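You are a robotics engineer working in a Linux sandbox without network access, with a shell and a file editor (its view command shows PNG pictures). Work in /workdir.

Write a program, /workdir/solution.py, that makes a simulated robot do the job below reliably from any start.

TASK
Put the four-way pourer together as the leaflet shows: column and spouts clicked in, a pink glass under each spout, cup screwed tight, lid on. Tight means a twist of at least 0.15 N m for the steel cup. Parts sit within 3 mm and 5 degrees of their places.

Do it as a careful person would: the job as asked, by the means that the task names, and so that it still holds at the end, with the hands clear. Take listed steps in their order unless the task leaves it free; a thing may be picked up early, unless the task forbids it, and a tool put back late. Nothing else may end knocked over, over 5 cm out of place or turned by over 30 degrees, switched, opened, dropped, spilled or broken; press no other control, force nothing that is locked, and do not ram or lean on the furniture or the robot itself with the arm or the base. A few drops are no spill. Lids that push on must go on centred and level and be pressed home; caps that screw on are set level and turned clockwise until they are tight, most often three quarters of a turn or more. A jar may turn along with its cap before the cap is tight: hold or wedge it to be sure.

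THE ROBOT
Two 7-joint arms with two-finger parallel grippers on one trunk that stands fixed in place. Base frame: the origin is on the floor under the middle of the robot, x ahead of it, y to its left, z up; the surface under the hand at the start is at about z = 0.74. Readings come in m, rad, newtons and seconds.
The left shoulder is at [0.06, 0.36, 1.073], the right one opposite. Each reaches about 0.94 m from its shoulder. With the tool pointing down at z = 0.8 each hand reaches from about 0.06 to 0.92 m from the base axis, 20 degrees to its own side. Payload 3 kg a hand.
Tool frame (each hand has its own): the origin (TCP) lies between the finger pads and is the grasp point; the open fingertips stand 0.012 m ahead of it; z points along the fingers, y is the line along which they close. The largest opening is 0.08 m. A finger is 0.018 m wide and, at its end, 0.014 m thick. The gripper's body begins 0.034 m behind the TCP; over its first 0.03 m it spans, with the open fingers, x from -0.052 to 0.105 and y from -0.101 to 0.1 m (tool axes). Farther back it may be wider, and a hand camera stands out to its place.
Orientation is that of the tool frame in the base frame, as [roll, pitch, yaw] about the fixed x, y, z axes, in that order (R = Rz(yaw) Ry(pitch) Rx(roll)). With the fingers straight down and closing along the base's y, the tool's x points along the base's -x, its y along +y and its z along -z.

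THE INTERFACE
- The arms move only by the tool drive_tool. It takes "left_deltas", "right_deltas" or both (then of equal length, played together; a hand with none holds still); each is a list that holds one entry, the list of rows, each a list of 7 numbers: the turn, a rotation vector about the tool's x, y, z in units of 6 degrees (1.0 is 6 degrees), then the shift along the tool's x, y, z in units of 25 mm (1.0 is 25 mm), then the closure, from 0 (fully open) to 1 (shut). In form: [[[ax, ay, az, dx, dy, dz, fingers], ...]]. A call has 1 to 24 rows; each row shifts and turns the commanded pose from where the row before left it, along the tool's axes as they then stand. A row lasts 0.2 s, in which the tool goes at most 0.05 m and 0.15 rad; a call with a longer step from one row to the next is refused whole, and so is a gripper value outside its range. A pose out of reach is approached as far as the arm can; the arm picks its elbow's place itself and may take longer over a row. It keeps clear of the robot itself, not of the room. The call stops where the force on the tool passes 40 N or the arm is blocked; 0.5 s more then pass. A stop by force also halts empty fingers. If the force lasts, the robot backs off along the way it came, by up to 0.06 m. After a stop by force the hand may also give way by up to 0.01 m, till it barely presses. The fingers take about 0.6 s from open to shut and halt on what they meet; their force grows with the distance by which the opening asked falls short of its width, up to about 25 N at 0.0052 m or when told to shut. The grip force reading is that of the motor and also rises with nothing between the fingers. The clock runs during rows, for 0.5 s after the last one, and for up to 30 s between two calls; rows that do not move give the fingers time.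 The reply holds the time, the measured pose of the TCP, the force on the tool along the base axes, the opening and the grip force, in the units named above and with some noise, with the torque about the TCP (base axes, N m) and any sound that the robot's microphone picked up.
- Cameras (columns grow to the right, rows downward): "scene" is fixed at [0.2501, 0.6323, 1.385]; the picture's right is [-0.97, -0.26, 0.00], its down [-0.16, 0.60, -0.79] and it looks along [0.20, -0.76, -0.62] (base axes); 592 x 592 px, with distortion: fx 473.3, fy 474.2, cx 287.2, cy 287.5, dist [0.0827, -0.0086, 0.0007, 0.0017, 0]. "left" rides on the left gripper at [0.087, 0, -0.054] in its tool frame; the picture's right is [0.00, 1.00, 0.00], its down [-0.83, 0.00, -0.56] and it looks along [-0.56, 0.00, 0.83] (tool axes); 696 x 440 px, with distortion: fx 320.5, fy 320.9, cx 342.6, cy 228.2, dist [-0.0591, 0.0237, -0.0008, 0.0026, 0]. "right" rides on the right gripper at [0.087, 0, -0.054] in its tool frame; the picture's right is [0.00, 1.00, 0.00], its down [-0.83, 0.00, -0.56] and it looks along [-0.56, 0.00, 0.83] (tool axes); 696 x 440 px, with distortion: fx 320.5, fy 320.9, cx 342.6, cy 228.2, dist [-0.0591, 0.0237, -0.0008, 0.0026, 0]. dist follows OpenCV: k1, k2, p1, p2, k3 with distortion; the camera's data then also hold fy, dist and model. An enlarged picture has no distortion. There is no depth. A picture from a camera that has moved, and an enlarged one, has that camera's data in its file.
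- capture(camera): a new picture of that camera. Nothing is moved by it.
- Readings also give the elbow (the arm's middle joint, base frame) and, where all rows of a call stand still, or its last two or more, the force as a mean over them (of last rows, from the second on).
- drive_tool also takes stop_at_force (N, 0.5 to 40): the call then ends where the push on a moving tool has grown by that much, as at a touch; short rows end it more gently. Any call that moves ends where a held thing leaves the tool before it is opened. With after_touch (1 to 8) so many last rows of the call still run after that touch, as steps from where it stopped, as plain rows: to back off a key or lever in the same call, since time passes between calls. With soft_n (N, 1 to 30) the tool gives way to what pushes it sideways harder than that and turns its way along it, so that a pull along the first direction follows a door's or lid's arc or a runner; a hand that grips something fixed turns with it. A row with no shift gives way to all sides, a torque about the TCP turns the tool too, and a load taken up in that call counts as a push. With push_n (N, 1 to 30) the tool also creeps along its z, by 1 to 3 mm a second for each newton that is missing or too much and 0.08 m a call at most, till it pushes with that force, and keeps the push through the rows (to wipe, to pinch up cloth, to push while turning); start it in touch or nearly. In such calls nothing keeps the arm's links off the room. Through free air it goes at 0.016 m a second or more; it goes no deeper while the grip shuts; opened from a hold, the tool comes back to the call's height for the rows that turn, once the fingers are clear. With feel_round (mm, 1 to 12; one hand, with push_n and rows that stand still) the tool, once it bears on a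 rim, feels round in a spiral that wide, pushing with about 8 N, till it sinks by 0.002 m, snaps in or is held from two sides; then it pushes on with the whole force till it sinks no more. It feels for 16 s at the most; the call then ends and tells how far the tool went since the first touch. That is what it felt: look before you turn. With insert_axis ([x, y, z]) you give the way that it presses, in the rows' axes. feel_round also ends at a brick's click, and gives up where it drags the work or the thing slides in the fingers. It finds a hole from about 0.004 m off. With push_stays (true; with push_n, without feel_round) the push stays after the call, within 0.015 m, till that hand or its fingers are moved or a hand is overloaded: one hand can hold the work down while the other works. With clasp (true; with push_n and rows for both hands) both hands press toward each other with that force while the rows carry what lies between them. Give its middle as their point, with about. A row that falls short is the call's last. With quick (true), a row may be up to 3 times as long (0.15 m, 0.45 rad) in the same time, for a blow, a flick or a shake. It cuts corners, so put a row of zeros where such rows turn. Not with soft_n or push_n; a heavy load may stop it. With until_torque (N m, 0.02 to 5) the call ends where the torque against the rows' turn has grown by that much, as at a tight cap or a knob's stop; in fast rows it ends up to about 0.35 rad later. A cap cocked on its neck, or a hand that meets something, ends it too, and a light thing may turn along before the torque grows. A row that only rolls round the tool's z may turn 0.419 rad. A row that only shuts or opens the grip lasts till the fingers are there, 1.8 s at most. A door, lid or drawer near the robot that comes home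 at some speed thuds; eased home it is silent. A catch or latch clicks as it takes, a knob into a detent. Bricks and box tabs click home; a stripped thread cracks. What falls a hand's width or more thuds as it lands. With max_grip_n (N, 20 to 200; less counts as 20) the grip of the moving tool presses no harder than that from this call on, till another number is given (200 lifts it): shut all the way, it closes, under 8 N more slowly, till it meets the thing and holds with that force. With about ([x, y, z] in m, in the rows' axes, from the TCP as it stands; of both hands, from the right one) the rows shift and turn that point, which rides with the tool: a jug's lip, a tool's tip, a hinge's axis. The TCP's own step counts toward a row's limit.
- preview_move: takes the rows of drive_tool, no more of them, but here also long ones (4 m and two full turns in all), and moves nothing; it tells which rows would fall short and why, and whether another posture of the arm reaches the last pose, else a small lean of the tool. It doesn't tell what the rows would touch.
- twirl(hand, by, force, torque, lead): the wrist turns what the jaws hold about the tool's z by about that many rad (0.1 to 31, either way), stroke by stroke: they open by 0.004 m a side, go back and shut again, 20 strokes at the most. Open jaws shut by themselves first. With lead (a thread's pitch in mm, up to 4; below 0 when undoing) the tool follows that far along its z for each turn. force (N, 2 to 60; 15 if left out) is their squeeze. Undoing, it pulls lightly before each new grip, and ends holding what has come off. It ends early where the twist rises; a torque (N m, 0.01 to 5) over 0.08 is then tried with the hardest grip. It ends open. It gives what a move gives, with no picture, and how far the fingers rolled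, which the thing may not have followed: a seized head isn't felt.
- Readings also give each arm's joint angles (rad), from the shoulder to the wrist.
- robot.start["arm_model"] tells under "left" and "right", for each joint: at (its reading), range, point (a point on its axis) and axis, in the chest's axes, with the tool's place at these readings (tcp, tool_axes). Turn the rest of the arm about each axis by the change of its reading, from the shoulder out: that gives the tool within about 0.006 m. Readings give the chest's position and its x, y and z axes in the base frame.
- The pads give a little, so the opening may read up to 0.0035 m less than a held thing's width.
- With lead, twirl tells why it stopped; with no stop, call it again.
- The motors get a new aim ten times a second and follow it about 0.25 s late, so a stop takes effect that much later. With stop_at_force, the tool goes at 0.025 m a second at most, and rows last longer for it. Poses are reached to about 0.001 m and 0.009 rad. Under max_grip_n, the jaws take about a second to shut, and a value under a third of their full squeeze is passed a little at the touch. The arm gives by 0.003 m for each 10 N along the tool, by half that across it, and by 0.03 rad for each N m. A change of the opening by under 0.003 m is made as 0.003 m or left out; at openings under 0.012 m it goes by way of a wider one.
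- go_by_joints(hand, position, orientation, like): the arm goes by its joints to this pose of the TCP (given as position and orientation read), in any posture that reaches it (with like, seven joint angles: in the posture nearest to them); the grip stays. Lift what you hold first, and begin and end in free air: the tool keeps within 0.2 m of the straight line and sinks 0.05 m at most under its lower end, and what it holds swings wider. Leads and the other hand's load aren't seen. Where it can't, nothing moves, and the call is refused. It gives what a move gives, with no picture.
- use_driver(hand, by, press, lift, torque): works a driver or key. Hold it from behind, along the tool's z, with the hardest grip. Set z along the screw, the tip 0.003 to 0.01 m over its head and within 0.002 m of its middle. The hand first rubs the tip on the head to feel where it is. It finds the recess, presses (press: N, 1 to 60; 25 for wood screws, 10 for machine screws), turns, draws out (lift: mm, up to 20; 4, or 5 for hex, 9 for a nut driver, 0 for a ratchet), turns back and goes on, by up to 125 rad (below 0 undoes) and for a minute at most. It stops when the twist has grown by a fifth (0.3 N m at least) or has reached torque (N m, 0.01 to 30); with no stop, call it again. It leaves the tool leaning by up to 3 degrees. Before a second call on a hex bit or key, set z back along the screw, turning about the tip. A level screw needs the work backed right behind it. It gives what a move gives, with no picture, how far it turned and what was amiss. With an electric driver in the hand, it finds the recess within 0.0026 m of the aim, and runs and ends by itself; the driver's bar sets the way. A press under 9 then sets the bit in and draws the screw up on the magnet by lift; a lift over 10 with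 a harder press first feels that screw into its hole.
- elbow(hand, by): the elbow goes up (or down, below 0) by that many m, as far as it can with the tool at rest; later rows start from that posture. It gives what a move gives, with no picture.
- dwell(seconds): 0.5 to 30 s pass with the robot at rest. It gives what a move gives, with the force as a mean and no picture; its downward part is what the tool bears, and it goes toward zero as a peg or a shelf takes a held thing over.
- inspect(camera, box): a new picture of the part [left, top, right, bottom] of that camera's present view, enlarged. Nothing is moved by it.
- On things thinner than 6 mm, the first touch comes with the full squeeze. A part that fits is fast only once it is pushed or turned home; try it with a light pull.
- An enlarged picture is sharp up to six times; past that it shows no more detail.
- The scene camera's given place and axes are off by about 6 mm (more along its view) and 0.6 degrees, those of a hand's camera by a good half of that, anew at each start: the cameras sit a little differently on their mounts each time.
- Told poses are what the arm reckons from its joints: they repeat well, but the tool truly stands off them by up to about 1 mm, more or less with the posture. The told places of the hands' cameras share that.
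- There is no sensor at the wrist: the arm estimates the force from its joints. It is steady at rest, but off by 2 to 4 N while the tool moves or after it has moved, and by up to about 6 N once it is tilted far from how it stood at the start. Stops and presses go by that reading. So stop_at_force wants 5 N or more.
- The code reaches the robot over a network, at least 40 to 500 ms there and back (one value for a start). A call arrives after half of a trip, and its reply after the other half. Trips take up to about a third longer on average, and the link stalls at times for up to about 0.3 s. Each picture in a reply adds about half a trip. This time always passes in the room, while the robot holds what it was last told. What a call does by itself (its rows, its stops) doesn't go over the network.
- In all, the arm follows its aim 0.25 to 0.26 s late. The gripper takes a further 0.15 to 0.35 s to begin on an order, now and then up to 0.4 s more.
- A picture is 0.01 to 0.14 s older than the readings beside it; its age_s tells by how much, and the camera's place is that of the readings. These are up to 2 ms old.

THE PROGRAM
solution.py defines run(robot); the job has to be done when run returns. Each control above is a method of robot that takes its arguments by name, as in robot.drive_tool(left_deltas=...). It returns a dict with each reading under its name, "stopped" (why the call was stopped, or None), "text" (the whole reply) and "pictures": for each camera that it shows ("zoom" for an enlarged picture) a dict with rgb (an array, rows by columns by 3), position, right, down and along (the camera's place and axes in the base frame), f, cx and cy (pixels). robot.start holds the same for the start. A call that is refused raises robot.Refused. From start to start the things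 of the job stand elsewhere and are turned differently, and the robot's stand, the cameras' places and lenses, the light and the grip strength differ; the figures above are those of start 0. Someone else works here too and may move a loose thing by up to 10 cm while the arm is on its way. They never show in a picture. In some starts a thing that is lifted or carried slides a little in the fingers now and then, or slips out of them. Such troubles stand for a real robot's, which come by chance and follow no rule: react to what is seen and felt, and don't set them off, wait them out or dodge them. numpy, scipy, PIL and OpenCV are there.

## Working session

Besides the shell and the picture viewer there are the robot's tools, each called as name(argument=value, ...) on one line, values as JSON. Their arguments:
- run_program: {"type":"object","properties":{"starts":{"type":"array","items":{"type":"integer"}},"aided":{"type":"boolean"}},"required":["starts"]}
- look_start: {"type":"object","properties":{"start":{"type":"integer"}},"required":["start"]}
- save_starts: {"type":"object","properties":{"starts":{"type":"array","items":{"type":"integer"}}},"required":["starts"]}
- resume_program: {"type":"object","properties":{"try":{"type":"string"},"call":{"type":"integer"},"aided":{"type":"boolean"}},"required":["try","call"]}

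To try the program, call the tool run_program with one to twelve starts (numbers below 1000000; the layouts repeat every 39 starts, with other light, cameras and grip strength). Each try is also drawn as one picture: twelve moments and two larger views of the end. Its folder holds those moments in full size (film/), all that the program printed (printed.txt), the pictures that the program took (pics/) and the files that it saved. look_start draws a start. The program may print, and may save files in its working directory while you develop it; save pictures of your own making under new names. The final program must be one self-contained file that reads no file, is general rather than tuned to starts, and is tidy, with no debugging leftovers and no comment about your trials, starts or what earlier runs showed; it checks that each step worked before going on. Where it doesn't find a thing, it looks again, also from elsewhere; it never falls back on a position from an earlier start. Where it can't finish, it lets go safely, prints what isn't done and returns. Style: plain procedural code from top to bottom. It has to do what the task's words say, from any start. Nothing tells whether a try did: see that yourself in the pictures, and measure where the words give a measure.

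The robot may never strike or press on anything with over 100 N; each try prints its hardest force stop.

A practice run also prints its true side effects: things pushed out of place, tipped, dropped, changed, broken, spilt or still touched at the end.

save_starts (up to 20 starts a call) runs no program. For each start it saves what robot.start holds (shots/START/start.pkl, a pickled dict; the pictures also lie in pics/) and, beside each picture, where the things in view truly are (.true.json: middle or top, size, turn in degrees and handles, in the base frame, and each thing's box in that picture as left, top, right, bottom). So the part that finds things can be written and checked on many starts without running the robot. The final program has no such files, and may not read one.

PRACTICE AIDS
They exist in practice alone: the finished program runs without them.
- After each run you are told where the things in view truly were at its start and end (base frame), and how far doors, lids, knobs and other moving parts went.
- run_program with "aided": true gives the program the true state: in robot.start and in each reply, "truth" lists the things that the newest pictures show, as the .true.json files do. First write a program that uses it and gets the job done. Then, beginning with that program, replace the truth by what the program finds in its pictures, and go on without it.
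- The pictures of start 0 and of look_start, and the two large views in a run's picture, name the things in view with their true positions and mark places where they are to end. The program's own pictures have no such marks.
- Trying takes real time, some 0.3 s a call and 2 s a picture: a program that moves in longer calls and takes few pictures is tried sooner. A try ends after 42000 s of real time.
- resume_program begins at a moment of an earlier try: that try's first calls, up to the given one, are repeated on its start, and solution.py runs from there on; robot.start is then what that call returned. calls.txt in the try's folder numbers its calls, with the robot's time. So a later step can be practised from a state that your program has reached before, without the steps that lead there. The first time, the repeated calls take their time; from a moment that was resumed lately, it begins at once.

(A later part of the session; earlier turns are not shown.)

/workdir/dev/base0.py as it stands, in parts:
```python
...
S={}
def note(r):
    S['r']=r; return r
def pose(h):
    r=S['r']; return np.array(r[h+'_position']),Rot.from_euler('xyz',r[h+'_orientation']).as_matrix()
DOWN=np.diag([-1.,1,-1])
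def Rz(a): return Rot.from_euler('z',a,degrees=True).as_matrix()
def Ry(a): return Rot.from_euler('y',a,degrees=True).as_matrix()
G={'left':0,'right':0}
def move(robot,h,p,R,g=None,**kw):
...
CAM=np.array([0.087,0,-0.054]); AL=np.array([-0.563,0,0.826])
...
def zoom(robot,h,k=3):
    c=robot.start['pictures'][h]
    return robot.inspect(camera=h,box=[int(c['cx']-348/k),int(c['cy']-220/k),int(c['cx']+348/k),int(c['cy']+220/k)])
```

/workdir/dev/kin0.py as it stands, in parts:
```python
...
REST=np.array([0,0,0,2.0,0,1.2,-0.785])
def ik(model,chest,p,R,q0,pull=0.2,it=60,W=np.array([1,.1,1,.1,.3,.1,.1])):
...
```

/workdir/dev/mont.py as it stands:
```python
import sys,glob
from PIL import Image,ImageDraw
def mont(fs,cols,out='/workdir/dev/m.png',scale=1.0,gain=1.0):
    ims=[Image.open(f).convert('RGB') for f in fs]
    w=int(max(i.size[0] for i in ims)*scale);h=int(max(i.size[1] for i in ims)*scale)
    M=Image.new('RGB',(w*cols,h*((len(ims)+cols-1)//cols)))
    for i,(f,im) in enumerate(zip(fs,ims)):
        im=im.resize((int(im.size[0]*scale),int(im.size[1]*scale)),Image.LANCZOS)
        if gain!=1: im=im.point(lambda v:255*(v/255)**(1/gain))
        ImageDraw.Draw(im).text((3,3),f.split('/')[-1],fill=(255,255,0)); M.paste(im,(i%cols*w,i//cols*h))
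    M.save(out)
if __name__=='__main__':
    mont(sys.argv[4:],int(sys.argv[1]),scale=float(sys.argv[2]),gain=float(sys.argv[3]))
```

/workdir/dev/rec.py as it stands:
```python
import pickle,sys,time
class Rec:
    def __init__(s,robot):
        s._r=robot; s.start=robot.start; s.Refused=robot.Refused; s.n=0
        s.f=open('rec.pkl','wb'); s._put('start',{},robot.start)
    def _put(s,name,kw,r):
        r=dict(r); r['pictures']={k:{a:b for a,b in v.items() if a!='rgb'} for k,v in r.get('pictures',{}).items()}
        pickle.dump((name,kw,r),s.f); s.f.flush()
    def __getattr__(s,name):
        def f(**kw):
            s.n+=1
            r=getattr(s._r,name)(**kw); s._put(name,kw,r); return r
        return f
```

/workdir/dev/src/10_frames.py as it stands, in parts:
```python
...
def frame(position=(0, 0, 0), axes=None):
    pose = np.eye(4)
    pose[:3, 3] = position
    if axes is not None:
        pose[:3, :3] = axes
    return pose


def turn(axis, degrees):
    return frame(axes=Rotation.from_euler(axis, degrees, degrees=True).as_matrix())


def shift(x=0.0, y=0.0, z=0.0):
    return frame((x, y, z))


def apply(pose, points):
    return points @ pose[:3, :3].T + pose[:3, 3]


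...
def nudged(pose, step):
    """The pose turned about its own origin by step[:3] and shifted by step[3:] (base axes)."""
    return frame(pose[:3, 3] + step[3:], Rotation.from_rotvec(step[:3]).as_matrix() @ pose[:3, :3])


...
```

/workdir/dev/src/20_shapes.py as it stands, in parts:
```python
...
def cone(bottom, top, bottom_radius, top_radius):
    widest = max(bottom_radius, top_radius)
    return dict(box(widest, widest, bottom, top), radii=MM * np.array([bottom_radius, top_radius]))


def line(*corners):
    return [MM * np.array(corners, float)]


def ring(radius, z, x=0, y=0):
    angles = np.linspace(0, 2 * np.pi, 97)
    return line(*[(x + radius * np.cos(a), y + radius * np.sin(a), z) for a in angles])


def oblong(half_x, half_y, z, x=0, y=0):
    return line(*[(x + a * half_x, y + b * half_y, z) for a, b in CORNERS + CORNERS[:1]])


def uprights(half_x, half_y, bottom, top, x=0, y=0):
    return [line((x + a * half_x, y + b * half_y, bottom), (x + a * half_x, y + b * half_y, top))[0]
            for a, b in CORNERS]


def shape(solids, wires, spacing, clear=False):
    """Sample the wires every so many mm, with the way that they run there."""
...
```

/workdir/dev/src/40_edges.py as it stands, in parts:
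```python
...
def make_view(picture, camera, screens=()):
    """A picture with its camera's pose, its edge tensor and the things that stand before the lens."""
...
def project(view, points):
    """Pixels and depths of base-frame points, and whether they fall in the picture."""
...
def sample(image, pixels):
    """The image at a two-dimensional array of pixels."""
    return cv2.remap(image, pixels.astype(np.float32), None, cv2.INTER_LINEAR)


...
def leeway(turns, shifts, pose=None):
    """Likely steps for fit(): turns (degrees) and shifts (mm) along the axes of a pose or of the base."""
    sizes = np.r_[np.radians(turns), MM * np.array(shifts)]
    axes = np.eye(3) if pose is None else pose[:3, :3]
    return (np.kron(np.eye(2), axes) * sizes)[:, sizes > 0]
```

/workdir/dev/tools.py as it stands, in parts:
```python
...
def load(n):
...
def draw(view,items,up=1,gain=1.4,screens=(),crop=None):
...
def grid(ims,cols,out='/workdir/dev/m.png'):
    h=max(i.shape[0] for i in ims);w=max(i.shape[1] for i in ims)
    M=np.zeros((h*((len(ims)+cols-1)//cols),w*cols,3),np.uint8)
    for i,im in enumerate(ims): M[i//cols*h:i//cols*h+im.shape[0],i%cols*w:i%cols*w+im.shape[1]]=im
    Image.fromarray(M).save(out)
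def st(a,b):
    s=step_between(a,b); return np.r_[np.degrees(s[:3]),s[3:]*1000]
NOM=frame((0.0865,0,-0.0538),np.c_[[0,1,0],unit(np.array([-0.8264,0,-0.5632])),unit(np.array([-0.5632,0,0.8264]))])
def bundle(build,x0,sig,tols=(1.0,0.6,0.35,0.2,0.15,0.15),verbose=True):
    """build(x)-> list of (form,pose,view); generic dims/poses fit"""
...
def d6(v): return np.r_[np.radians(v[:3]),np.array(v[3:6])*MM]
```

View /workdir/dev/m.png

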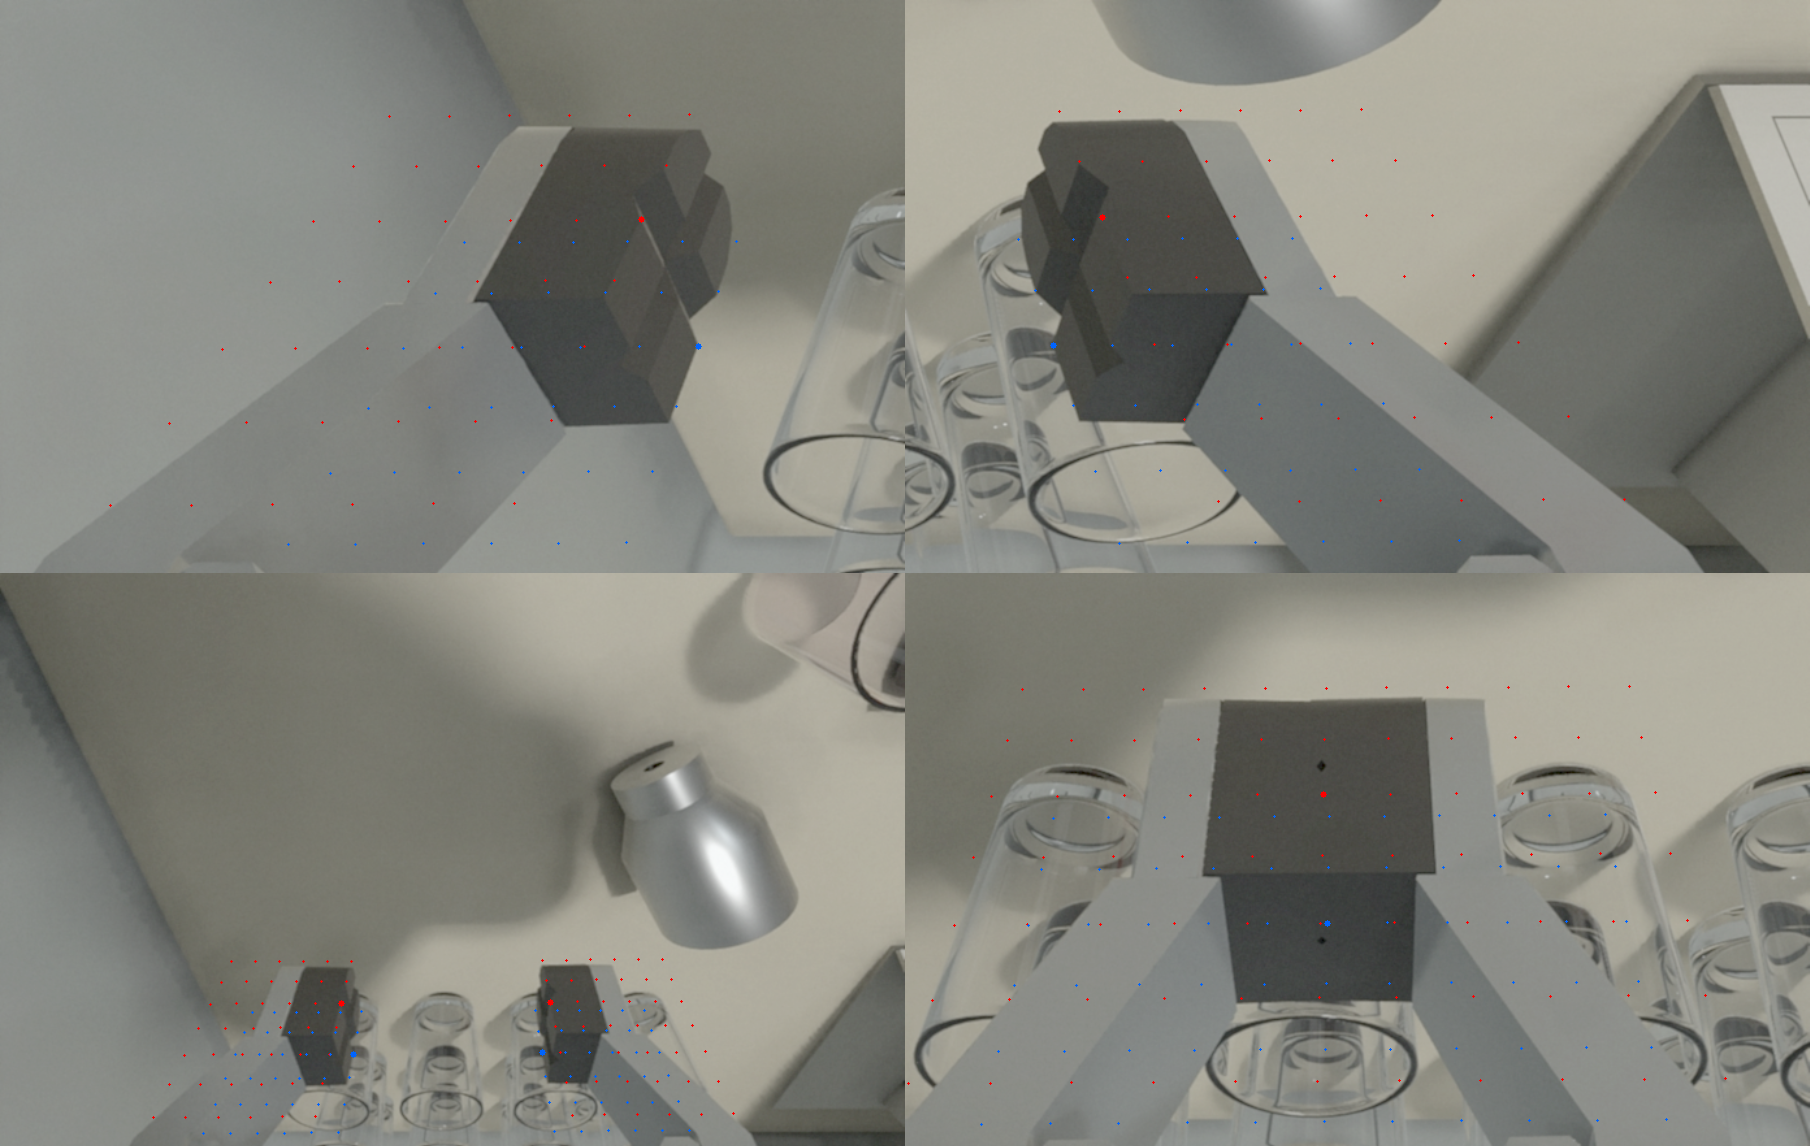

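```bash
cd /workdir/dev; cat > t5.py <<'E'
from tools import *
P,calls=load(7)
M=pickle.load(open('mount3_tool.pkl','rb'))
v=make_view(P[3],M)
def bp(u,w,x):
    u=np.array([(u-905+.5)/1.3-.5,(w+.5)/1.3-.5]); r=M[:3,:3]@np.r_[(u-v['centre'])/v['focal'],1]
    return (M[:3,3]+r*(x*MM-M[0,3])/r[0])*1000-[0,40.05,0]
pts=dict(t0=(1055,122,7.5),t1=(1235,122,7.5),b0=(1188,138,8.75),b1=(1266,293,8.75),o0=(1246,137,8.75),o1=(1336,295,8.75),n0=(1133,294,8.75),f0=(1080,420,-8.75),f1=(1186,422,-8.75),
 s0=(1357,297,8.75),s1=(1690,550,10.5),i0=(1250,297,8.75),i1=(1545,545,10.5),g0=(1184,429,-8.75),g1=(1311,572,-9.7),p0=(1055,342,-8.75))
for k,a in pts.items(): print(k,bp(*a))
def fing(x,w):
    hx,zt,zb,yb,yo,ys0,ys1,yi0,yi1,hx1,yp,zb2=x[:12]; W=[]
    for s in (-1,1):
        L=lambda *c: line(*[(a,s*(w+b),z) for a,b,z in c])
        W+=L((7.5,0.5,zt),(7.5,14,zt))+L((hx,yb,7),(hx,yb,zb),(hx,0,zb))+L((hx,yo,7),(hx,yo,zb))+L((-hx,yp,0),(-hx,yp,zb+zb2),(-hx,8,zb+zb2))
        W+=L((hx,ys0,-6.5),(hx1,ys1,-23))+L((hx,yi0,-6.5),(hx1,yi1,-23))+L((-hx,yi0+x[12],-6.5),(-hx1,yi1+x[13],-23))
    return shape([box(1,1,0,1)],W,0.503,clear=True)
V=[make_view(p,M) for p in P[:11] if 'zoom' in p['file']]; Wd=[p['width']*500 for p in P[:11] if 'zoom' in p['file']]
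x0=[8.75,9.8,-6.2,8.7,13.7,15.2,26,7.5,18,10.5,0,0,0,0]
x,s=bundle(lambda x:[(fing(x,w),nudged(np.eye(4),d6(x[14:])),v) for v,w in zip(V,Wd)],x0+[0]*6,[1]*11+[.01,1,1]+[0.02]*3+[0.1]*3,tols=(.6,.4,.3,.2,.1,.1,.08))
print(x,s)
for i in ([0],[1,2],[3],[4,5],[7]):
    T,sh=fit(fing(x,Wd[i[0]]),np.eye(4),[dict(V[k],camera=NOM) for k in i],leeway((.5,.5,.5),(3,3,3)),8*MM,tolerance=0.08*MM)
    print(i,st(np.eye(4),M@inv(NOM)@T),sh)
grid([draw(V[k],[(fing(x,Wd[k]),nudged(np.eye(4),d6(x[14:])))],1.2,2) for k in (1,2)],2)
E
python3 t5.py
```

```text
t0 [ 7.5  -0.08  9.89]
t1 [ 7.5  14.86  9.79]
b0 [8.75 9.52 7.2 ]
b1 [ 8.75  9.46 -6.27]
o0 [ 8.75 14.24  7.27]
o1 [ 8.75 14.35 -6.46]
n0 [ 8.75 -0.02 -6.29]
f0 [-8.75  0.17 -6.16]
f1 [-8.75  8.53 -6.37]
s0 [ 8.75 15.76 -6.62]
s1 [ 10.5   25.42 -23.56]
i0 [ 8.75  8.18 -6.57]
i1 [ 10.5   17.19 -23.25]
g0 [-8.75  8.15 -6.91]
g1 [ -9.7   13.63 -16.61]
p0 [-8.75  0.26  0.28]
share 0.43 rms 0.58
[ 8.7   8.59 -7.24  8.41 13.24 13.85 25.56  6.46 17.59  8.36 -0.52  0.01 -0.26 -2.76  0.06  0.01  0.    1.59  0.03 -0.03] [0.02 0.1  0.1  0.02 0.02 0.08 0.12 0.08 0.11 0.09 0.03 0.01 0.06 0.14 0.01 0.02 0.01 0.03 0.01 0.1 ]
[0] [ 0.13  0.14  0.06  1.54  0.04 -0.05] 0.7128117822699123
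[1, 2] [ 0.09  0.2  -0.03  1.68 -0.02 -0.05] 0.626292072681247
[3] [ 0.12  0.94  0.28  2.58 -0.04 -0.65] 0.5794584879221079
[4, 5] [-0.12  0.81  0.32  2.99  0.01 -0.88] 0.489928373193824
[7] [-0.08 -0.73 -0.56 -0.98 -0.15  1.37] 0.36802213144821766
```

View /workdir/dev/m.png

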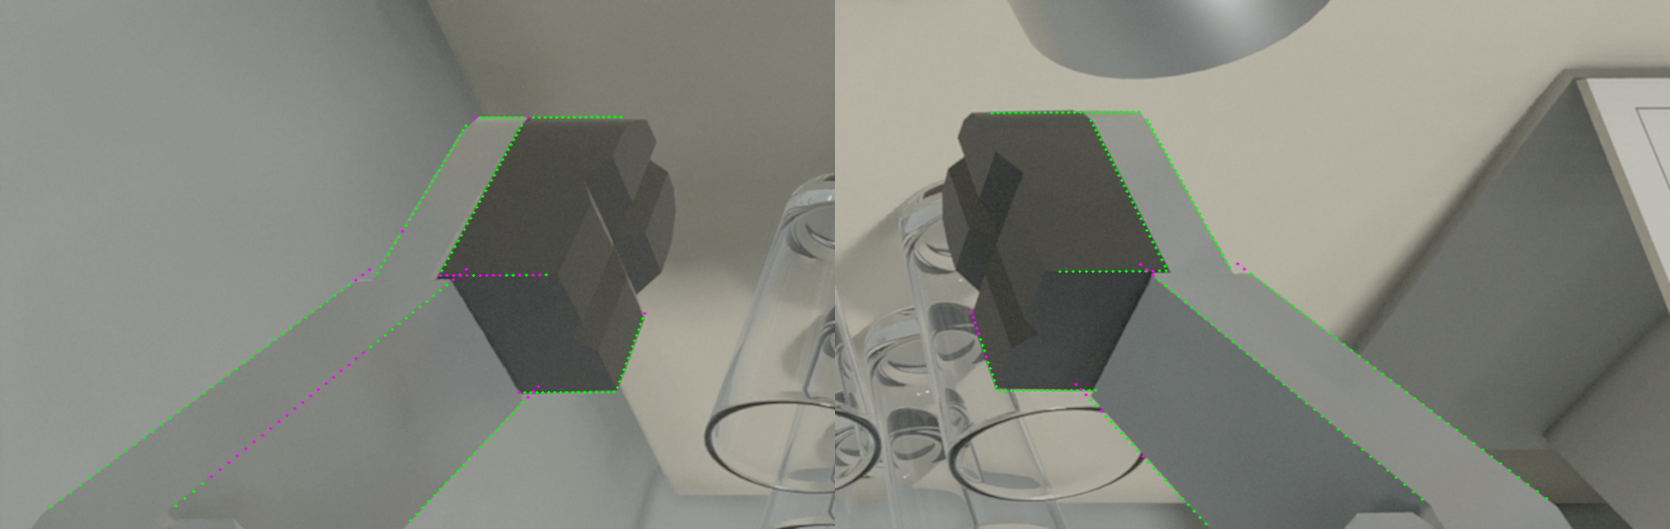

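```bash
cd /workdir; cat > dev/base1.py <<'E'
np.set_printoptions(precision=2,suppress=True,linewidth=200)
def go(robot,h,p,yaw,lean):
    R=Rz(yaw)@Ry(lean)@DOWN; p=np.array(p,float)
    q0=REST.copy(); q0[6]=-np.radians(yaw)*(1 if h=='right' else -1)
    q,e=ik(robot.start['arm_model'][h],robot.start['chest position'],p,R,q0)
    try: note(robot.go_by_joints(hand=h,position=p.tolist(),orientation=Rot.from_matrix(R).as_euler('xyz').tolist(),like=q[0].tolist()))
    except robot.Refused as x: print('refused',x,q,e); return False
    print(h,yaw,lean,q[0],np.abs(np.array(S['r'][h+'_joint angles'])-q[0]).max().round(2),(pose(h)[0]-p)*1000,S['r']['stopped']); return True
def see(robot,h,pt,dist,yaw,lean,k,full=False):
    R=Rz(yaw)@Ry(lean)@DOWN
    if go(robot,h,np.array(pt)-R@AL*dist-R@CAM,yaw,lean):
        if full: robot.capture(camera=h)
        if k: zoom(robot,h,k)
def grip(robot,h,g):
    G[h]=g; r=note(robot.drive_tool(**{h+'_deltas':[[[0,0,0,0,0,0,g]]]})); print('grip',r[h+'_width'],r[h+'_gripper_force'],r['stopped'])
E
cat dev/base0.py dev/kin0.py dev/rec.py dev/base1.py - > solution.py <<'E'
def run(robot):
    robot=Rec(robot); sys.stdout=open('log.txt','w',buffering=1)
    note(robot.start)
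    for yaw,lean,d in ((0,34,.25),(-60,10,.25),(60,10,.25),(-120,20,.25),(0,-15,.25),(-170,25,.3)):
        see(robot,'left',[0.42,0.136,0.79],d,yaw,lean,1.6)
    for yaw,lean in ((0,34),(-60,0),(30,-10)): see(robot,'left',[0.59,0.215,0.75],0.27,yaw,lean,2.2)
    for yaw,lean in ((0,20),(-70,-10),(30,-20)): see(robot,'left',[0.443,0.136,0.84],0.17,yaw,lean,4)
    see(robot,'left',[0.5,0.2,0.74],0.42,0,34,0,True)
    see(robot,'left',[0.8,0.044,0.85],0.36,0,-10,0,True)
    go(robot,'left',[0.443,0.136,0.95],0,0)
    for pt,k in (([0.647,-0.322,0.768],3),([0.556,-0.297,0.772],3),([0.334,-0.169,0.754],4),([0.569,-0.009,0.749],6)):
        for yaw,lean in ((0,34),(90,0),(130,-10)): see(robot,'right',pt,0.23,yaw,lean,k)
    see(robot,'right',[0.5,-0.35,0.74],0.42,0,34,0,True)
    see(robot,'right',[0.75,-0.35,0.74],0.42,0,10,0,True)
    move(robot,'left',[0.443,0.136,0.826],DOWN); grip(robot,'left',1); move(robot,'left',[0.443,0.136,1.05],DOWN); print(S['r']['text'])
    for yaw,lean in ((90,-55),(60,-65)): see(robot,'right',[0.443,0.136,1.01],0.25,yaw,lean,2.5)
    robot.capture(camera='left'); robot.inspect(camera='left',box=[180,170,500,400])
    go(robot,'right',[0.334,-0.169,0.95],0,0); move(robot,'right',[0.334,-0.169,0.765],DOWN,g=0.5); grip(robot,'right',1); move(robot,'right',[0.45,-0.169,1.2],DOWN)
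    move(robot,'left',[0.443,0.136,0.87],DOWN); move(robot,'left',[0.443,0.136,0.826],DOWN,stop_at_force=8); print(S['r']['text']); grip(robot,'left',0); move(robot,'left',[0.443,0.136,1.0],DOWN)
    for yaw,lean in ((-90,-55),(-90,-75)): see(robot,'left',[0.45,-0.169,1.19],0.25,yaw,lean,5)
E
```

```text
(no output)
```

run_program(starts=[3], aided=true)

```text
start 3: the program ran to its end; ended at 124 s after 78 calls; force stops 0; side effects: pourer lid is still touched; picture: runs/008_start3/film.png
truly, at the start (base frame, m): pourer foot middle [0.51, -0.154, 0.761], turned -93.0 degrees; red cross piece middle [0.59, 0.215, 0.746], turned 129.0 degrees; pink shot glass middle [0.556, -0.297, 0.772], turned -150.0 degrees; pink shot glass middle [0.391, -0.429, 0.772], turned -21.0 degrees; pink shot glass middle [0.38, -0.33, 0.772], turned 26.0 degrees; pink shot glass middle [0.346, -0.037, 0.772], turned -3.0 degrees; red lid middle [0.334, -0.169, 0.754], turned -174.0 degrees; square column middle [0.443, 0.136, 0.801], turned -90.0 degrees; spout middle [0.569, -0.009, 0.749], turned 106.0 degrees; spout middle [0.453, -0.017, 0.749], turned -121.0 degrees; spout middle [0.65, -0.004, 0.749], turned 155.0 degrees; spout middle [0.336, 0.256, 0.749], turned 90.0 degrees; steel cup middle [0.647, -0.322, 0.768], turned -148.0 degrees
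truly, at the end (base frame, m): pourer foot middle [0.51, -0.154, 0.761], turned -93.0 degrees; red cross piece middle [0.59, 0.215, 0.746], turned 129.0 degrees; pink shot glass middle [0.556, -0.297, 0.772], turned -150.0 degrees; pink shot glass middle [0.391, -0.429, 0.772], turned -21.0 degrees; pink shot glass middle [0.38, -0.33, 0.772], turned 26.0 degrees; pink shot glass middle [0.346, -0.037, 0.772], turned -3.0 degrees; red lid middle [0.45, -0.169, 1.189], turned -174.0 degrees; square column middle [0.442, 0.137, 0.801], turned -90.0 degrees; spout middle [0.569, -0.009, 0.749], turned 106.0 degrees; spout middle [0.453, -0.017, 0.749], turned -121.0 degrees; spout middle [0.65, -0.004, 0.749], turned 155.0 degrees; spout middle [0.336, 0.256, 0.749], turned 90.0 degrees; steel cup middle [0.647, -0.322, 0.768], turned -148.0 degrees
```

```bash
cd /workdir; d=$(ls -d runs/*|tail -1); echo $d; grep -v -E "^(right_|chest|left_(el|or|j|m))" $d/log.txt; python3 dev/mont.py 3 0.9 1.4 $(ls $d/pics/*.png | tail -6)
```

```text
runs/008_start3
left 0 34 [0.22 0.22 0.2  2.09 0.19 1.38 0.34] 0.02 [0.08 0.4  0.22] None
left -60 10 [ 0.28 -0.18  0.28  2.58 -0.04  0.88 -0.47] 0.03 [-0.07 -0.21  0.08] None
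left 60 10 [ 0.29 -0.17  0.3   2.61  0.35  0.72  1.36] 0.02 [ 0.33 -0.29 -0.02] None
left -120 20 [ 0.32 -0.15  0.34  2.58 -0.42  0.8  -1.13] 0.03 [-0.18 -0.07  0.01] None
left 0 -15 [ 0.39 -0.42  0.4   2.99 -0.07  0.35  0.84] 0.01 [0.09 0.   0.61] None
left -170 25 [ 0.33 -0.42  0.3   2.79 -0.41  0.48 -2.  ] 0.04 [-0.14  0.53 -0.55] None
left 0 34 [0.14 0.65 0.09 1.47 0.07 1.61 0.21] 0.03 [ 0.28  0.2  -0.48] None
left -60 0 [ 0.09  0.11  0.09  2.37 -0.02  0.66 -0.86] 0.08 [0.3  0.5  0.38] None
left 30 -10 [ 0.22  0.08  0.19  2.5  -0.33  0.49  1.22] 0.06 [ 0.06 -0.31  0.14] None
left 0 20 [0.23 0.13 0.22 2.27 0.14 1.06 0.37] 0.01 [ 0.43 -0.2   0.11] None
left -70 -10 [ 0.27 -0.14  0.23  2.71  0.33  0.46 -1.02] 0.02 [-0.03  0.04  0.01] None
left 30 -20 [ 0.3  -0.12  0.36  2.69 -0.6   0.51  1.7 ] 0.01 [-0.81 -0.03 -0.03] None
left 0 34 [0.15 0.25 0.12 1.73 0.12 1.74 0.26] 0.01 [-0.19 -0.1  -0.02] None
left 0 -10 [ 0.31  0.28  0.23  1.75 -0.18  0.97  0.62] 0.04 [-0.32 -0.3   0.32] None
left 0 0 [ 0.26 -0.12  0.27  2.56  0.05  0.7   0.49] 0.06 [-0.2 -0.1  0.4] None
right 0 34 [0.05 0.84 0.01 1.19 0.02 1.7  0.05] 0.0 [-0.11  0.4  -0.09] None
right 90 0 [-0.02  0.34  0.01  2.08 -0.    0.72 -1.58] 0.03 [-0.1  -0.21 -0.48] None
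right 130 -10 [-0.07  0.51  0.02  1.8   0.14  0.95 -2.41] 0.01 [ 0.22 -0.26 -0.34] None
right 0 34 [0.07 0.53 0.03 1.71 0.04 1.49 0.09] 0.03 [-0.11 -0.6  -0.49] None
right 90 0 [ 0.02  0.11  0.03  2.41 -0.    0.63 -1.53] 0.06 [ 0.   -0.31  0.42] None
right 130 -10 [-0.03  0.27  0.03  2.17  0.17  0.82 -2.4 ] 0.05 [ 0.12 -0.36 -0.24] None
right 0 34 [0.22 0.1  0.22 2.45 0.24 1.16 0.28] 0.1 [-0.01 -0.2  -0.29] None
right 90 0 [ 0.33 -0.35  0.21  3.    0.15  0.49 -1.18] 0.01 [-0.2  -0.11 -0.38] None
right 130 -10 [ 0.24 -0.18  0.16  2.85  0.38  0.55 -2.2 ] 0.01 [0.02 0.04 0.06] None
right 0 34 [0.36 0.9  0.2  1.16 0.13 1.61 0.49] 0.02 [-0.31  0.4  -0.19] None
right 90 0 [ 0.29  0.41  0.26  2.05 -0.16  0.7  -0.92] 0.02 [ 0.3  -0.31  0.02] None
right 130 -10 [ 0.22  0.52  0.26  1.88  0.06  0.79 -1.86] 0.01 [ 0.12 -0.56 -0.14] None
right 0 34 [0.01 0.18 0.   1.81 0.01 1.74 0.02] 0.05 [-0.19 -0.3  -0.32] None
right 0 10 [0.02 0.25 0.   1.74 0.   1.32 0.01] 0.05 [ 0.52 -0.2  -0.02] None
move left 3 [-0.2  0.1  0.1] [ 0.09 -0.29  0.32] None [] 90.9
grip 0.0241 42.8 None
move left 5 [-0.1  0.8 -0.9] [ 0.09  0.11 -0.09] None [] 94.3
time: 94.3
left_position: [0.4429, 0.1368, 1.0491]
left_wrist_force: [1.2, 1.6, -1.3]
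left_width: 0.0241
left_gripper_force: 43.1
left joints allow a turn about the tool's z of: [4.189, -2.269]
right 90 -55 [ 0.29 -0.2   0.26  2.49  1.41  0.83 -2.05] 0.03 [ 0.2  -0.35  0.66] None
right 60 -65 [ 0.33 -0.38  0.57  2.7   2.57  0.46 -2.51] 0.02 [ 0.16  0.07 -0.24] None
right 0 0 [ 0.34 -0.48  0.31  2.89  0.22  0.73  0.45] 0.01 [0.4 0.1 0. ] None
move right 5 [-0.5  0.8  0. ] [-0.21  0.17  0.09] None [] 107.5
grip 0.015 43.4 None
move right 11 [-0.4  1.3  0.8] [ 0.03 -0.   -0.02] None [] 111.9
move left 4 [ 0.7 -0.3  0.8] [ 0.32 -0.11 -0.09] None [] 113.3
move left 1 [-0.7  0.7 -0.2] [-0.32  0.11 -0.09] None [] 115.7
time: 115.7
left_position: [0.4423, 0.1367, 0.8258]
left_wrist_force: [1.5, 1.2, 0.4]
left_width: 0.0241
left_gripper_force: 43.0
left joints allow a turn about the tool's z of: [4.887, -1.571]
grip 0.0801 0.0 None
move left 4 [0.8 0.2 0.4] [-0.32  0.11 -0.09] None [] 118.7
left -90 -55 [ 0.3  -0.35  0.24  2.23  1.13  0.98 -1.57] 0.04 [-0.2  -0.15 -0.04] None
left -90 -75 [ 0.27 -0.3   0.22  2.41  1.64  1.06 -2.05] 0.01 [-0.7   0.38  0.35] None
```

View /workdir/dev/m.png

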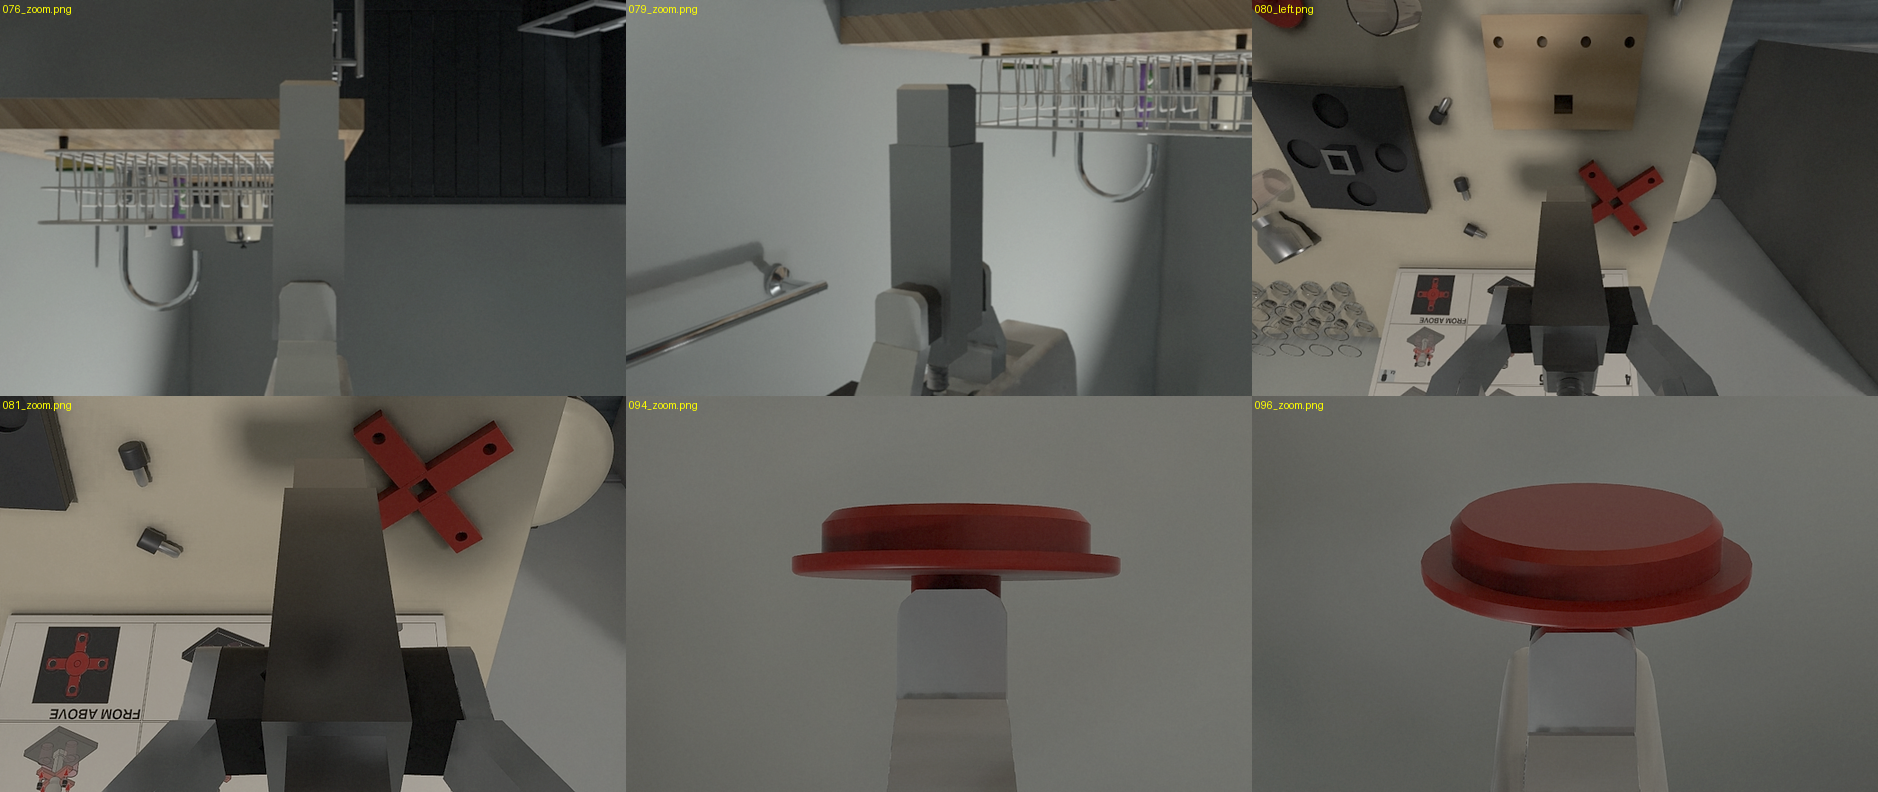

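```bash
cd /workdir/dev; cat > t6.py <<'E'
from tools import *
from scipy.optimize import least_squares
P,calls=load(8)
MR=pickle.load(open('mount3_tool.pkl','rb'))
def block(hx=60,hy=85,top=25,cx=-30,holex=-65,pitch=46,hr=5.5):
    return shape([box(hx,hy,0,top,cx)],oblong(hx,hy,top,cx)+oblong(hx,hy,0,cx)+sum([ring(hr,top,holex,pitch*k) for k in(-1.5,-.5,.5,1.5)],[]),1.53)
def column(z1=19,z2=85,z3=97,z4=111,a=10,b=12,c=8,r=4):
    return shape([box(a,a,0,z1),box(b,b,z1,z2),box(c,c,z2,z3),cone(z3,z4,r,r)],oblong(b,b,z1)+oblong(b,b,z2)+oblong(c,c,z2)+oblong(c,c,z3)+uprights(a,a,1.5,z1)+oblong(a,a,1.5)+uprights(b,b,z1,z2)+uprights(c,c,z2,z3),1.03)
G=frame((0.443,0.136,0.74)); GC=shift(z=0.006)
V=[make_view(p,p['tool']@NOM) for p in P[:6]]
Ts=[fit(block(),G,[v],leeway((.4,.4,.6),(4,4,4)),12*MM,[(column(),G@GC)])[0] for v in V]
def res(y): return np.array([st(nudged(G,d6(y[6:])),v['camera']@nudged(np.eye(4),d6(y[:6]))@inv(v['camera'])@T) for v,T in zip(V,Ts)])
y=least_squares(lambda y:res(y).ravel(),np.zeros(12)).x; print(y,res(y).std(0))
def build(x):
    T=nudged(G,d6(x[6:12])); o=[]
    for v in V:
        v=dict(v,camera=v['camera']@nudged(np.eye(4),d6(x[:6])))
        o+=[(block(*x[12:19]),T,dict(v,screens=[(column(),T@GC)])),(column(19,*x[19:21]),T@GC,dict(v,screens=[(block(),T)]))]
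    return o
x,s=bundle(build,np.r_[y,60,85,25,-30,-65,46,5.5,85,97],[1]*21,tols=(1.5,1,1,.6,.35,.2,.2)); print('block',x)
ML=NOM@nudged(np.eye(4),d6(x[:6])); pickle.dump(ML,open('mount3_left.pkl','wb'))
ims=[draw(build(x)[2][2],[b[:2] for b in build(x)[2:4]],2,crop=450)]
V=[make_view(p,p['tool']@(ML if p['hand']=='left' else MR)) for p in P]
def measure(name,f,x0,G,idx,free=((1,1,2),(2,2,1)),show=(0,),sg=1):
    vs=[V[i] for i in idx]; n=len(x0)
    T,sh=fit(f(*x0),G,vs,leeway(*free),6*MM,tolerance=0.4*MM)
    b=lambda x:[(f(*x[:n]),nudged(nudged(T,d6(x[n:])),d6(np.r_[0,0,0,x[n+6+3*i:n+9+3*i]])),v) for i,v in enumerate(vs)]
    x,s=bundle(b,list(x0)+[0]*(6+3*len(vs)),[sg]*n+[.5]*6+[.02]*3*len(vs)); print(name,x[:n],'pose',st(G,b(x)[0][1]))
    for k in show: ims.append(draw(vs[k],[b(x)[k][:2]],2,crop=450))
def cross(L=74,w=11,h=12,sq=8.3,hr=5.3,rd=60):
    arms=[(w,w),(L,w),(L,-w)]; pts=[(a*c+b*s,-a*s+b*c) for c,s in SIDES for a,b in arms]
    return shape([box(L,w,0,h),box(w,L,0,h)],line(*[(*p,h) for p in pts+pts[:1]])+line(*[(*p,0) for p in pts+pts[:1]])+oblong(sq,sq,h)+sum([ring(hr,h,rd*a,rd*b) for a,b in SIDES],[]),1.03)
measure('cross',cross,[74,13,12,8.3,5.3,60],frame((0.59,0.215,0.74))@turn('z',129),[6,7,8],show=(1,))
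for i in (9,10,11): V[i]['screens']=[(block(),G)]
measure('coltop',column,[19,85,97,111,10,12,8,4],G@GC,[9,10,11],show=(2,))
measure('colbot',column,[19,85,97,111,10,12,8,4],P[28]['r'] and frame(P[28]['r']['left_position'])@shift(z=-0.08),[28,29],show=(1,))
def cup(r0=16,z1=12,z2=34,r1=28,ri=25.5):
    return shape([cone(0,z1,r0,r0),cone(z1,z2,r0,r1),cone(z2,70,r1,r1)],ring(r0,0)+ring(r0,z1)+ring(r1,70)+ring(ri,70),1.03)
measure('cup',cup,[16,12,34,28,25.5],frame((0.647,-0.322,0.768))@turn('z',32)@turn('y',73)@shift(z=-0.035),[14,15,16],free=((3,3,3),(2,2,1)),show=(0,1))
def glass(r0=20,r1=23,ri=21.5,zb=8,rb=19):
    return shape([cone(0,64,r0,r1)],ring(r0,0)+ring(r1,64)+ring(ri,64)+ring(rb,zb),1.03,clear=True)
measure('glass',glass,[20,23,21.5,8,19],frame((0.556,-0.297,0.74)),[17,18,19],show=(1,))
def lid(z1=8,z2=11,rp=24,rf=29,rk=8):
    return shape([cone(0,z1,rp,rp),cone(z1,z2,rf,rf),cone(z2,28,rk,rk)],ring(rp,1.5)+ring(rf,z1)+ring(rf,z2)+ring(rk,z2)+ring(rk,27.5),1.03)
measure('lid',lid,[8,11,24,29,8],frame((0.334,-0.169,0.74)),[20,21,22],show=(1,))
measure('lid2',lid,[8,11,24,29,8],frame((0.45,-0.169,1.175)),[32,33],free=((1,1,1),(2,2,2)),show=(1,))
def spout(z1=18,rt=5,rh=9,zc=3,rc=3.5):
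    return shape([cone(0,zc,rc,rt),cone(zc,z1,rt,rt),cone(z1,35.5,rh,rh)],ring(rc,0)+ring(rh,z1)+ring(rh-.5,35.5),0.53)
measure('spout',spout,[18,5,9,3,3.5],frame((0.569,-0.009,0.749))@turn('z',188)@turn('y',91)@shift(z=-0.018),[23,24,25],free=((2,2,4),(2,2,1)),show=(0,1))
grid(ims,4)
E
python3 t6.py
```

```text
[ 0.13  0.01 -0.26 -3.07 -0.44 -5.99 -0.07  0.02  0.21  0.01  0.25  0.73] [0.08 0.07 0.07 0.16 0.11 0.1 ]
share 0.76 rms 0.31
block [  0.18  -0.03  -0.2   -2.85  -0.16  -5.66  -0.03  -0.14   0.16   0.25   0.27   0.68  59.93  84.89  25.15 -30.17 -65.11  45.99   5.39  87.3   96.99]
share 0.82 rms 0.35
cross [73.88 12.9  11.37  8.49  5.03 59.99] pose [-0.06  0.01  0.37 -0.26  0.64  0.05]
share 0.66 rms 0.46
coltop [ 16.43  85.43  97.43 111.    10.    12.01   7.97   3.96] pose [-0.01 -0.12  0.07  0.18  0.2   2.3 ]
share 0.47 rms 0.30
colbot [ 18.69  85.19  96.61 111.    10.05  12.04   8.5    3.62] pose [-0.18  0.4  -0.15 -0.94  1.24 -0.74]
share 0.44 rms 0.62
cup [17.46 13.35 31.56 27.98 24.98] pose [-0.7   0.59  1.26 -0.06 -0.01 -0.55]
share 0.47 rms 0.57
glass [19.18 22.63 21.27  4.96 18.05] pose [ 0.79  0.06  0.   -0.14  1.23 -0.99]
share 0.66 rms 0.56
lid [ 8.69 12.41 23.15 28.79  7.91] pose [-0.91 -0.27  0.47 -0.42  0.4  -1.45]
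share 0.64 rms 0.56
lid2 [ 7.5  10.41 23.82 28.87  9.02] pose [-0.38 -0.18  0.03  0.06 -0.39  0.14]
share 0.68 rms 0.76
spout [18.87  4.5   8.97  3.08  3.07] pose [-0.03 -0.09  0.46 -0.8   0.1  -1.13]
```

View /workdir/dev/m.png

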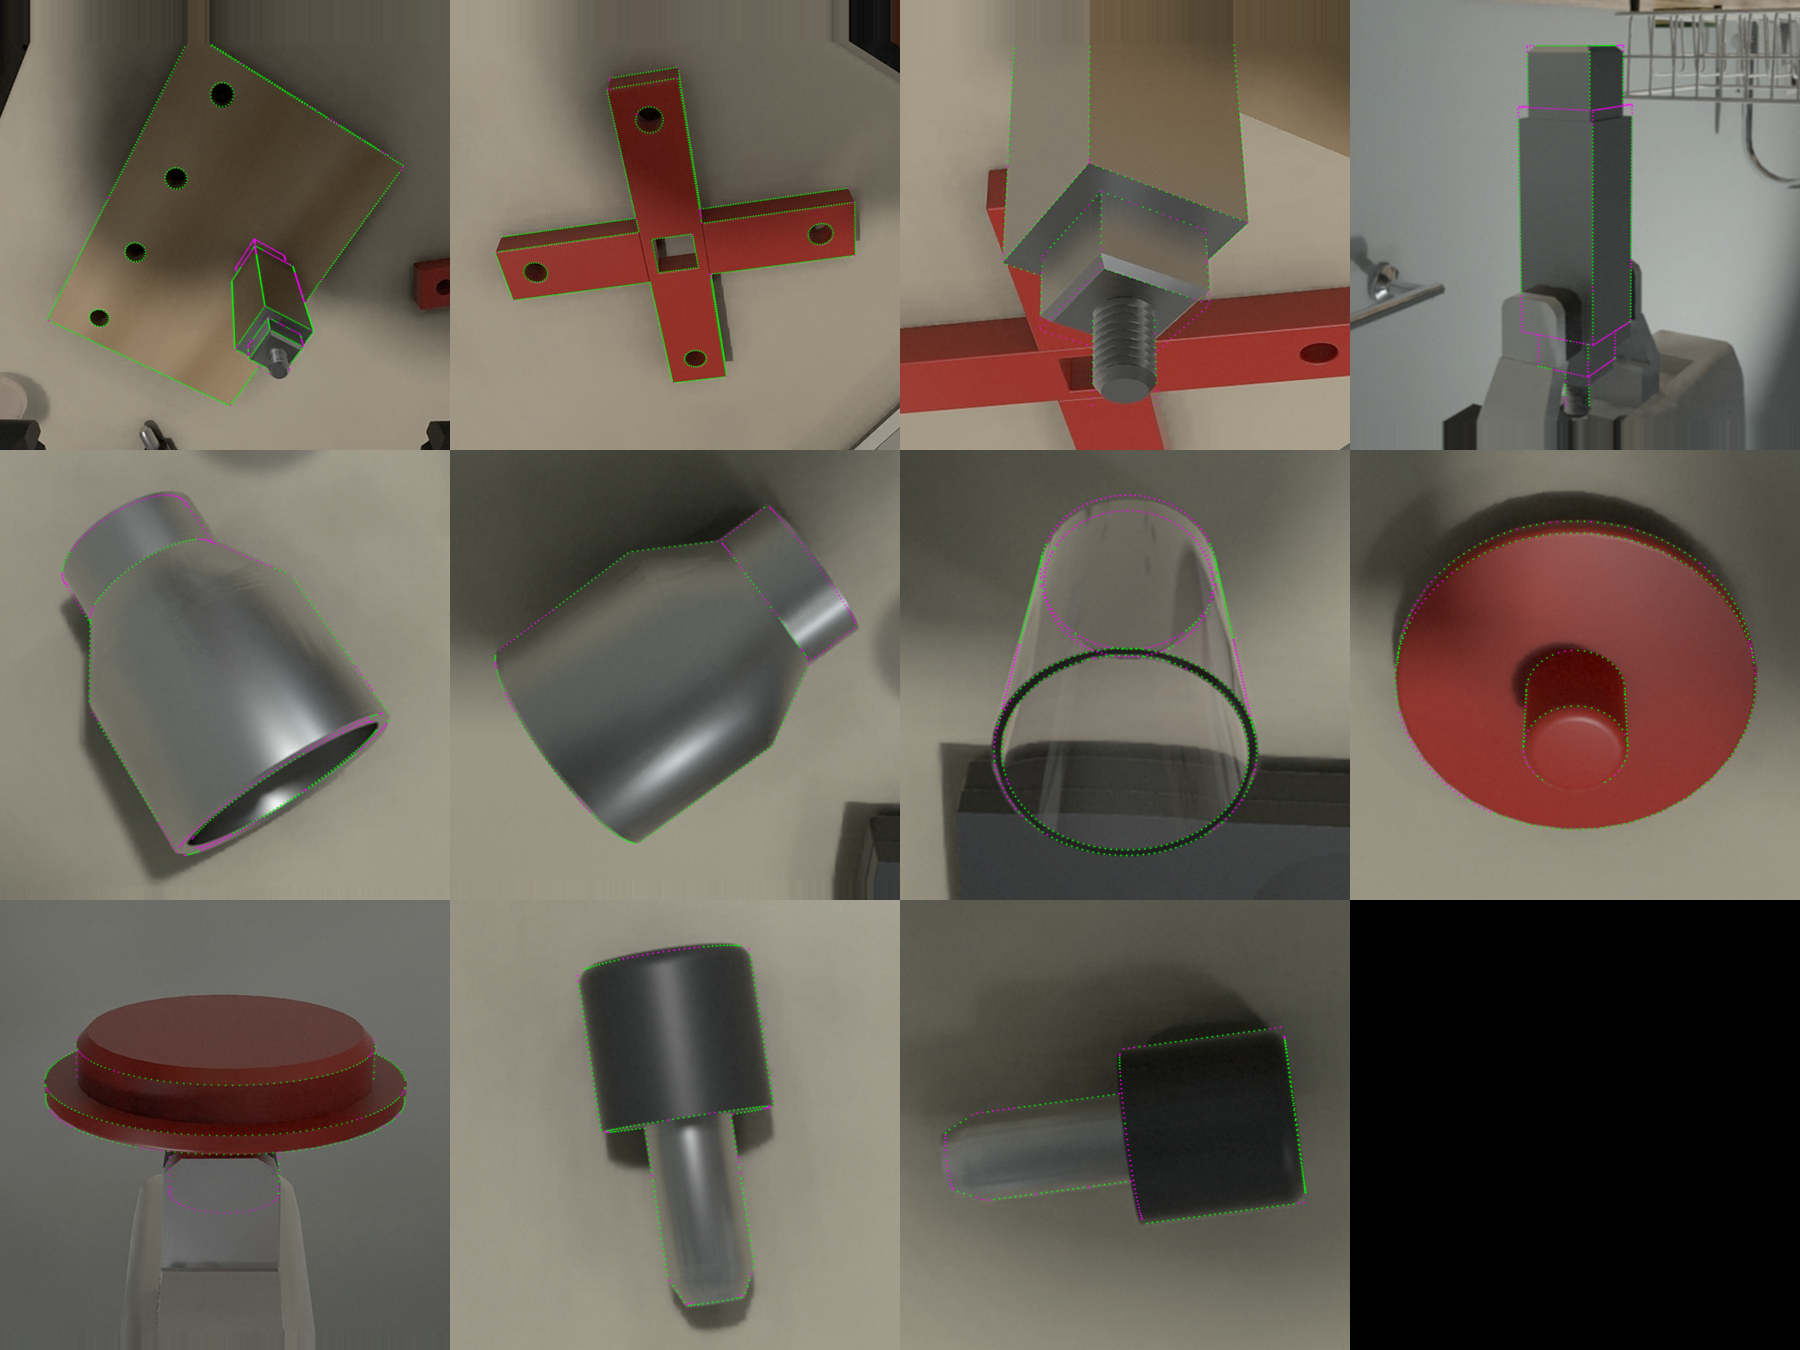

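```bash
cd /workdir/dev; cat > t7.py <<'E'
from tools import *
P,calls=load(8)
MR=pickle.load(open('mount3_tool.pkl','rb'));ML=pickle.load(open('mount3_left.pkl','rb'))
V={i:make_view(P[i],P[i]['tool']@(ML if P[i]['hand']=='left' else MR)) for i in (12,13,26,27)}
def rect(vs,T,xs,ys):
    X,Y=np.meshgrid(xs,ys,indexing='ij'); pts=apply(T,np.stack([X,Y,0*X],-1)); acc=0;n=0
    for v in vs:
        u,_,s=project(v,pts); acc=acc+sample(v['rgb'],u)*s[...,None].astype(float); n=n+s[...,None]
    im=(255*(acc/np.maximum(n,1)/255)**.7).astype(np.uint8)
    for i,x in enumerate(xs):
        if abs(x/0.1-round(x/0.1))<1e-6: im[i,::3]=(0,255,255); cv2.putText(im,'%.1f'%x,(0,i),0,.4,(255,255,0))
    for i,y in enumerate(ys):
        if abs(y/0.1-round(y/0.1))<1e-6: im[::3,i]=(0,255,255); cv2.putText(im,'%.1f'%y,(i,10),0,.4,(255,255,0))
    return im
a=rect([V[12],V[26],V[27]],shift(z=.74),np.arange(1.1,0.15,-1/600),np.arange(.5,-.7,-1/600))
ang=np.degrees(np.arctan2(.262,.19))
b=rect([V[13]],frame((0.836,0.044,0.873))@turn('y',-ang)@shift(z=0.002),np.arange(.2,-.2,-1/1400),np.arange(.25,-.25,-1/1400))
grid([a,b],2)
E
python3 t7.py
```

```text
(no output)
```

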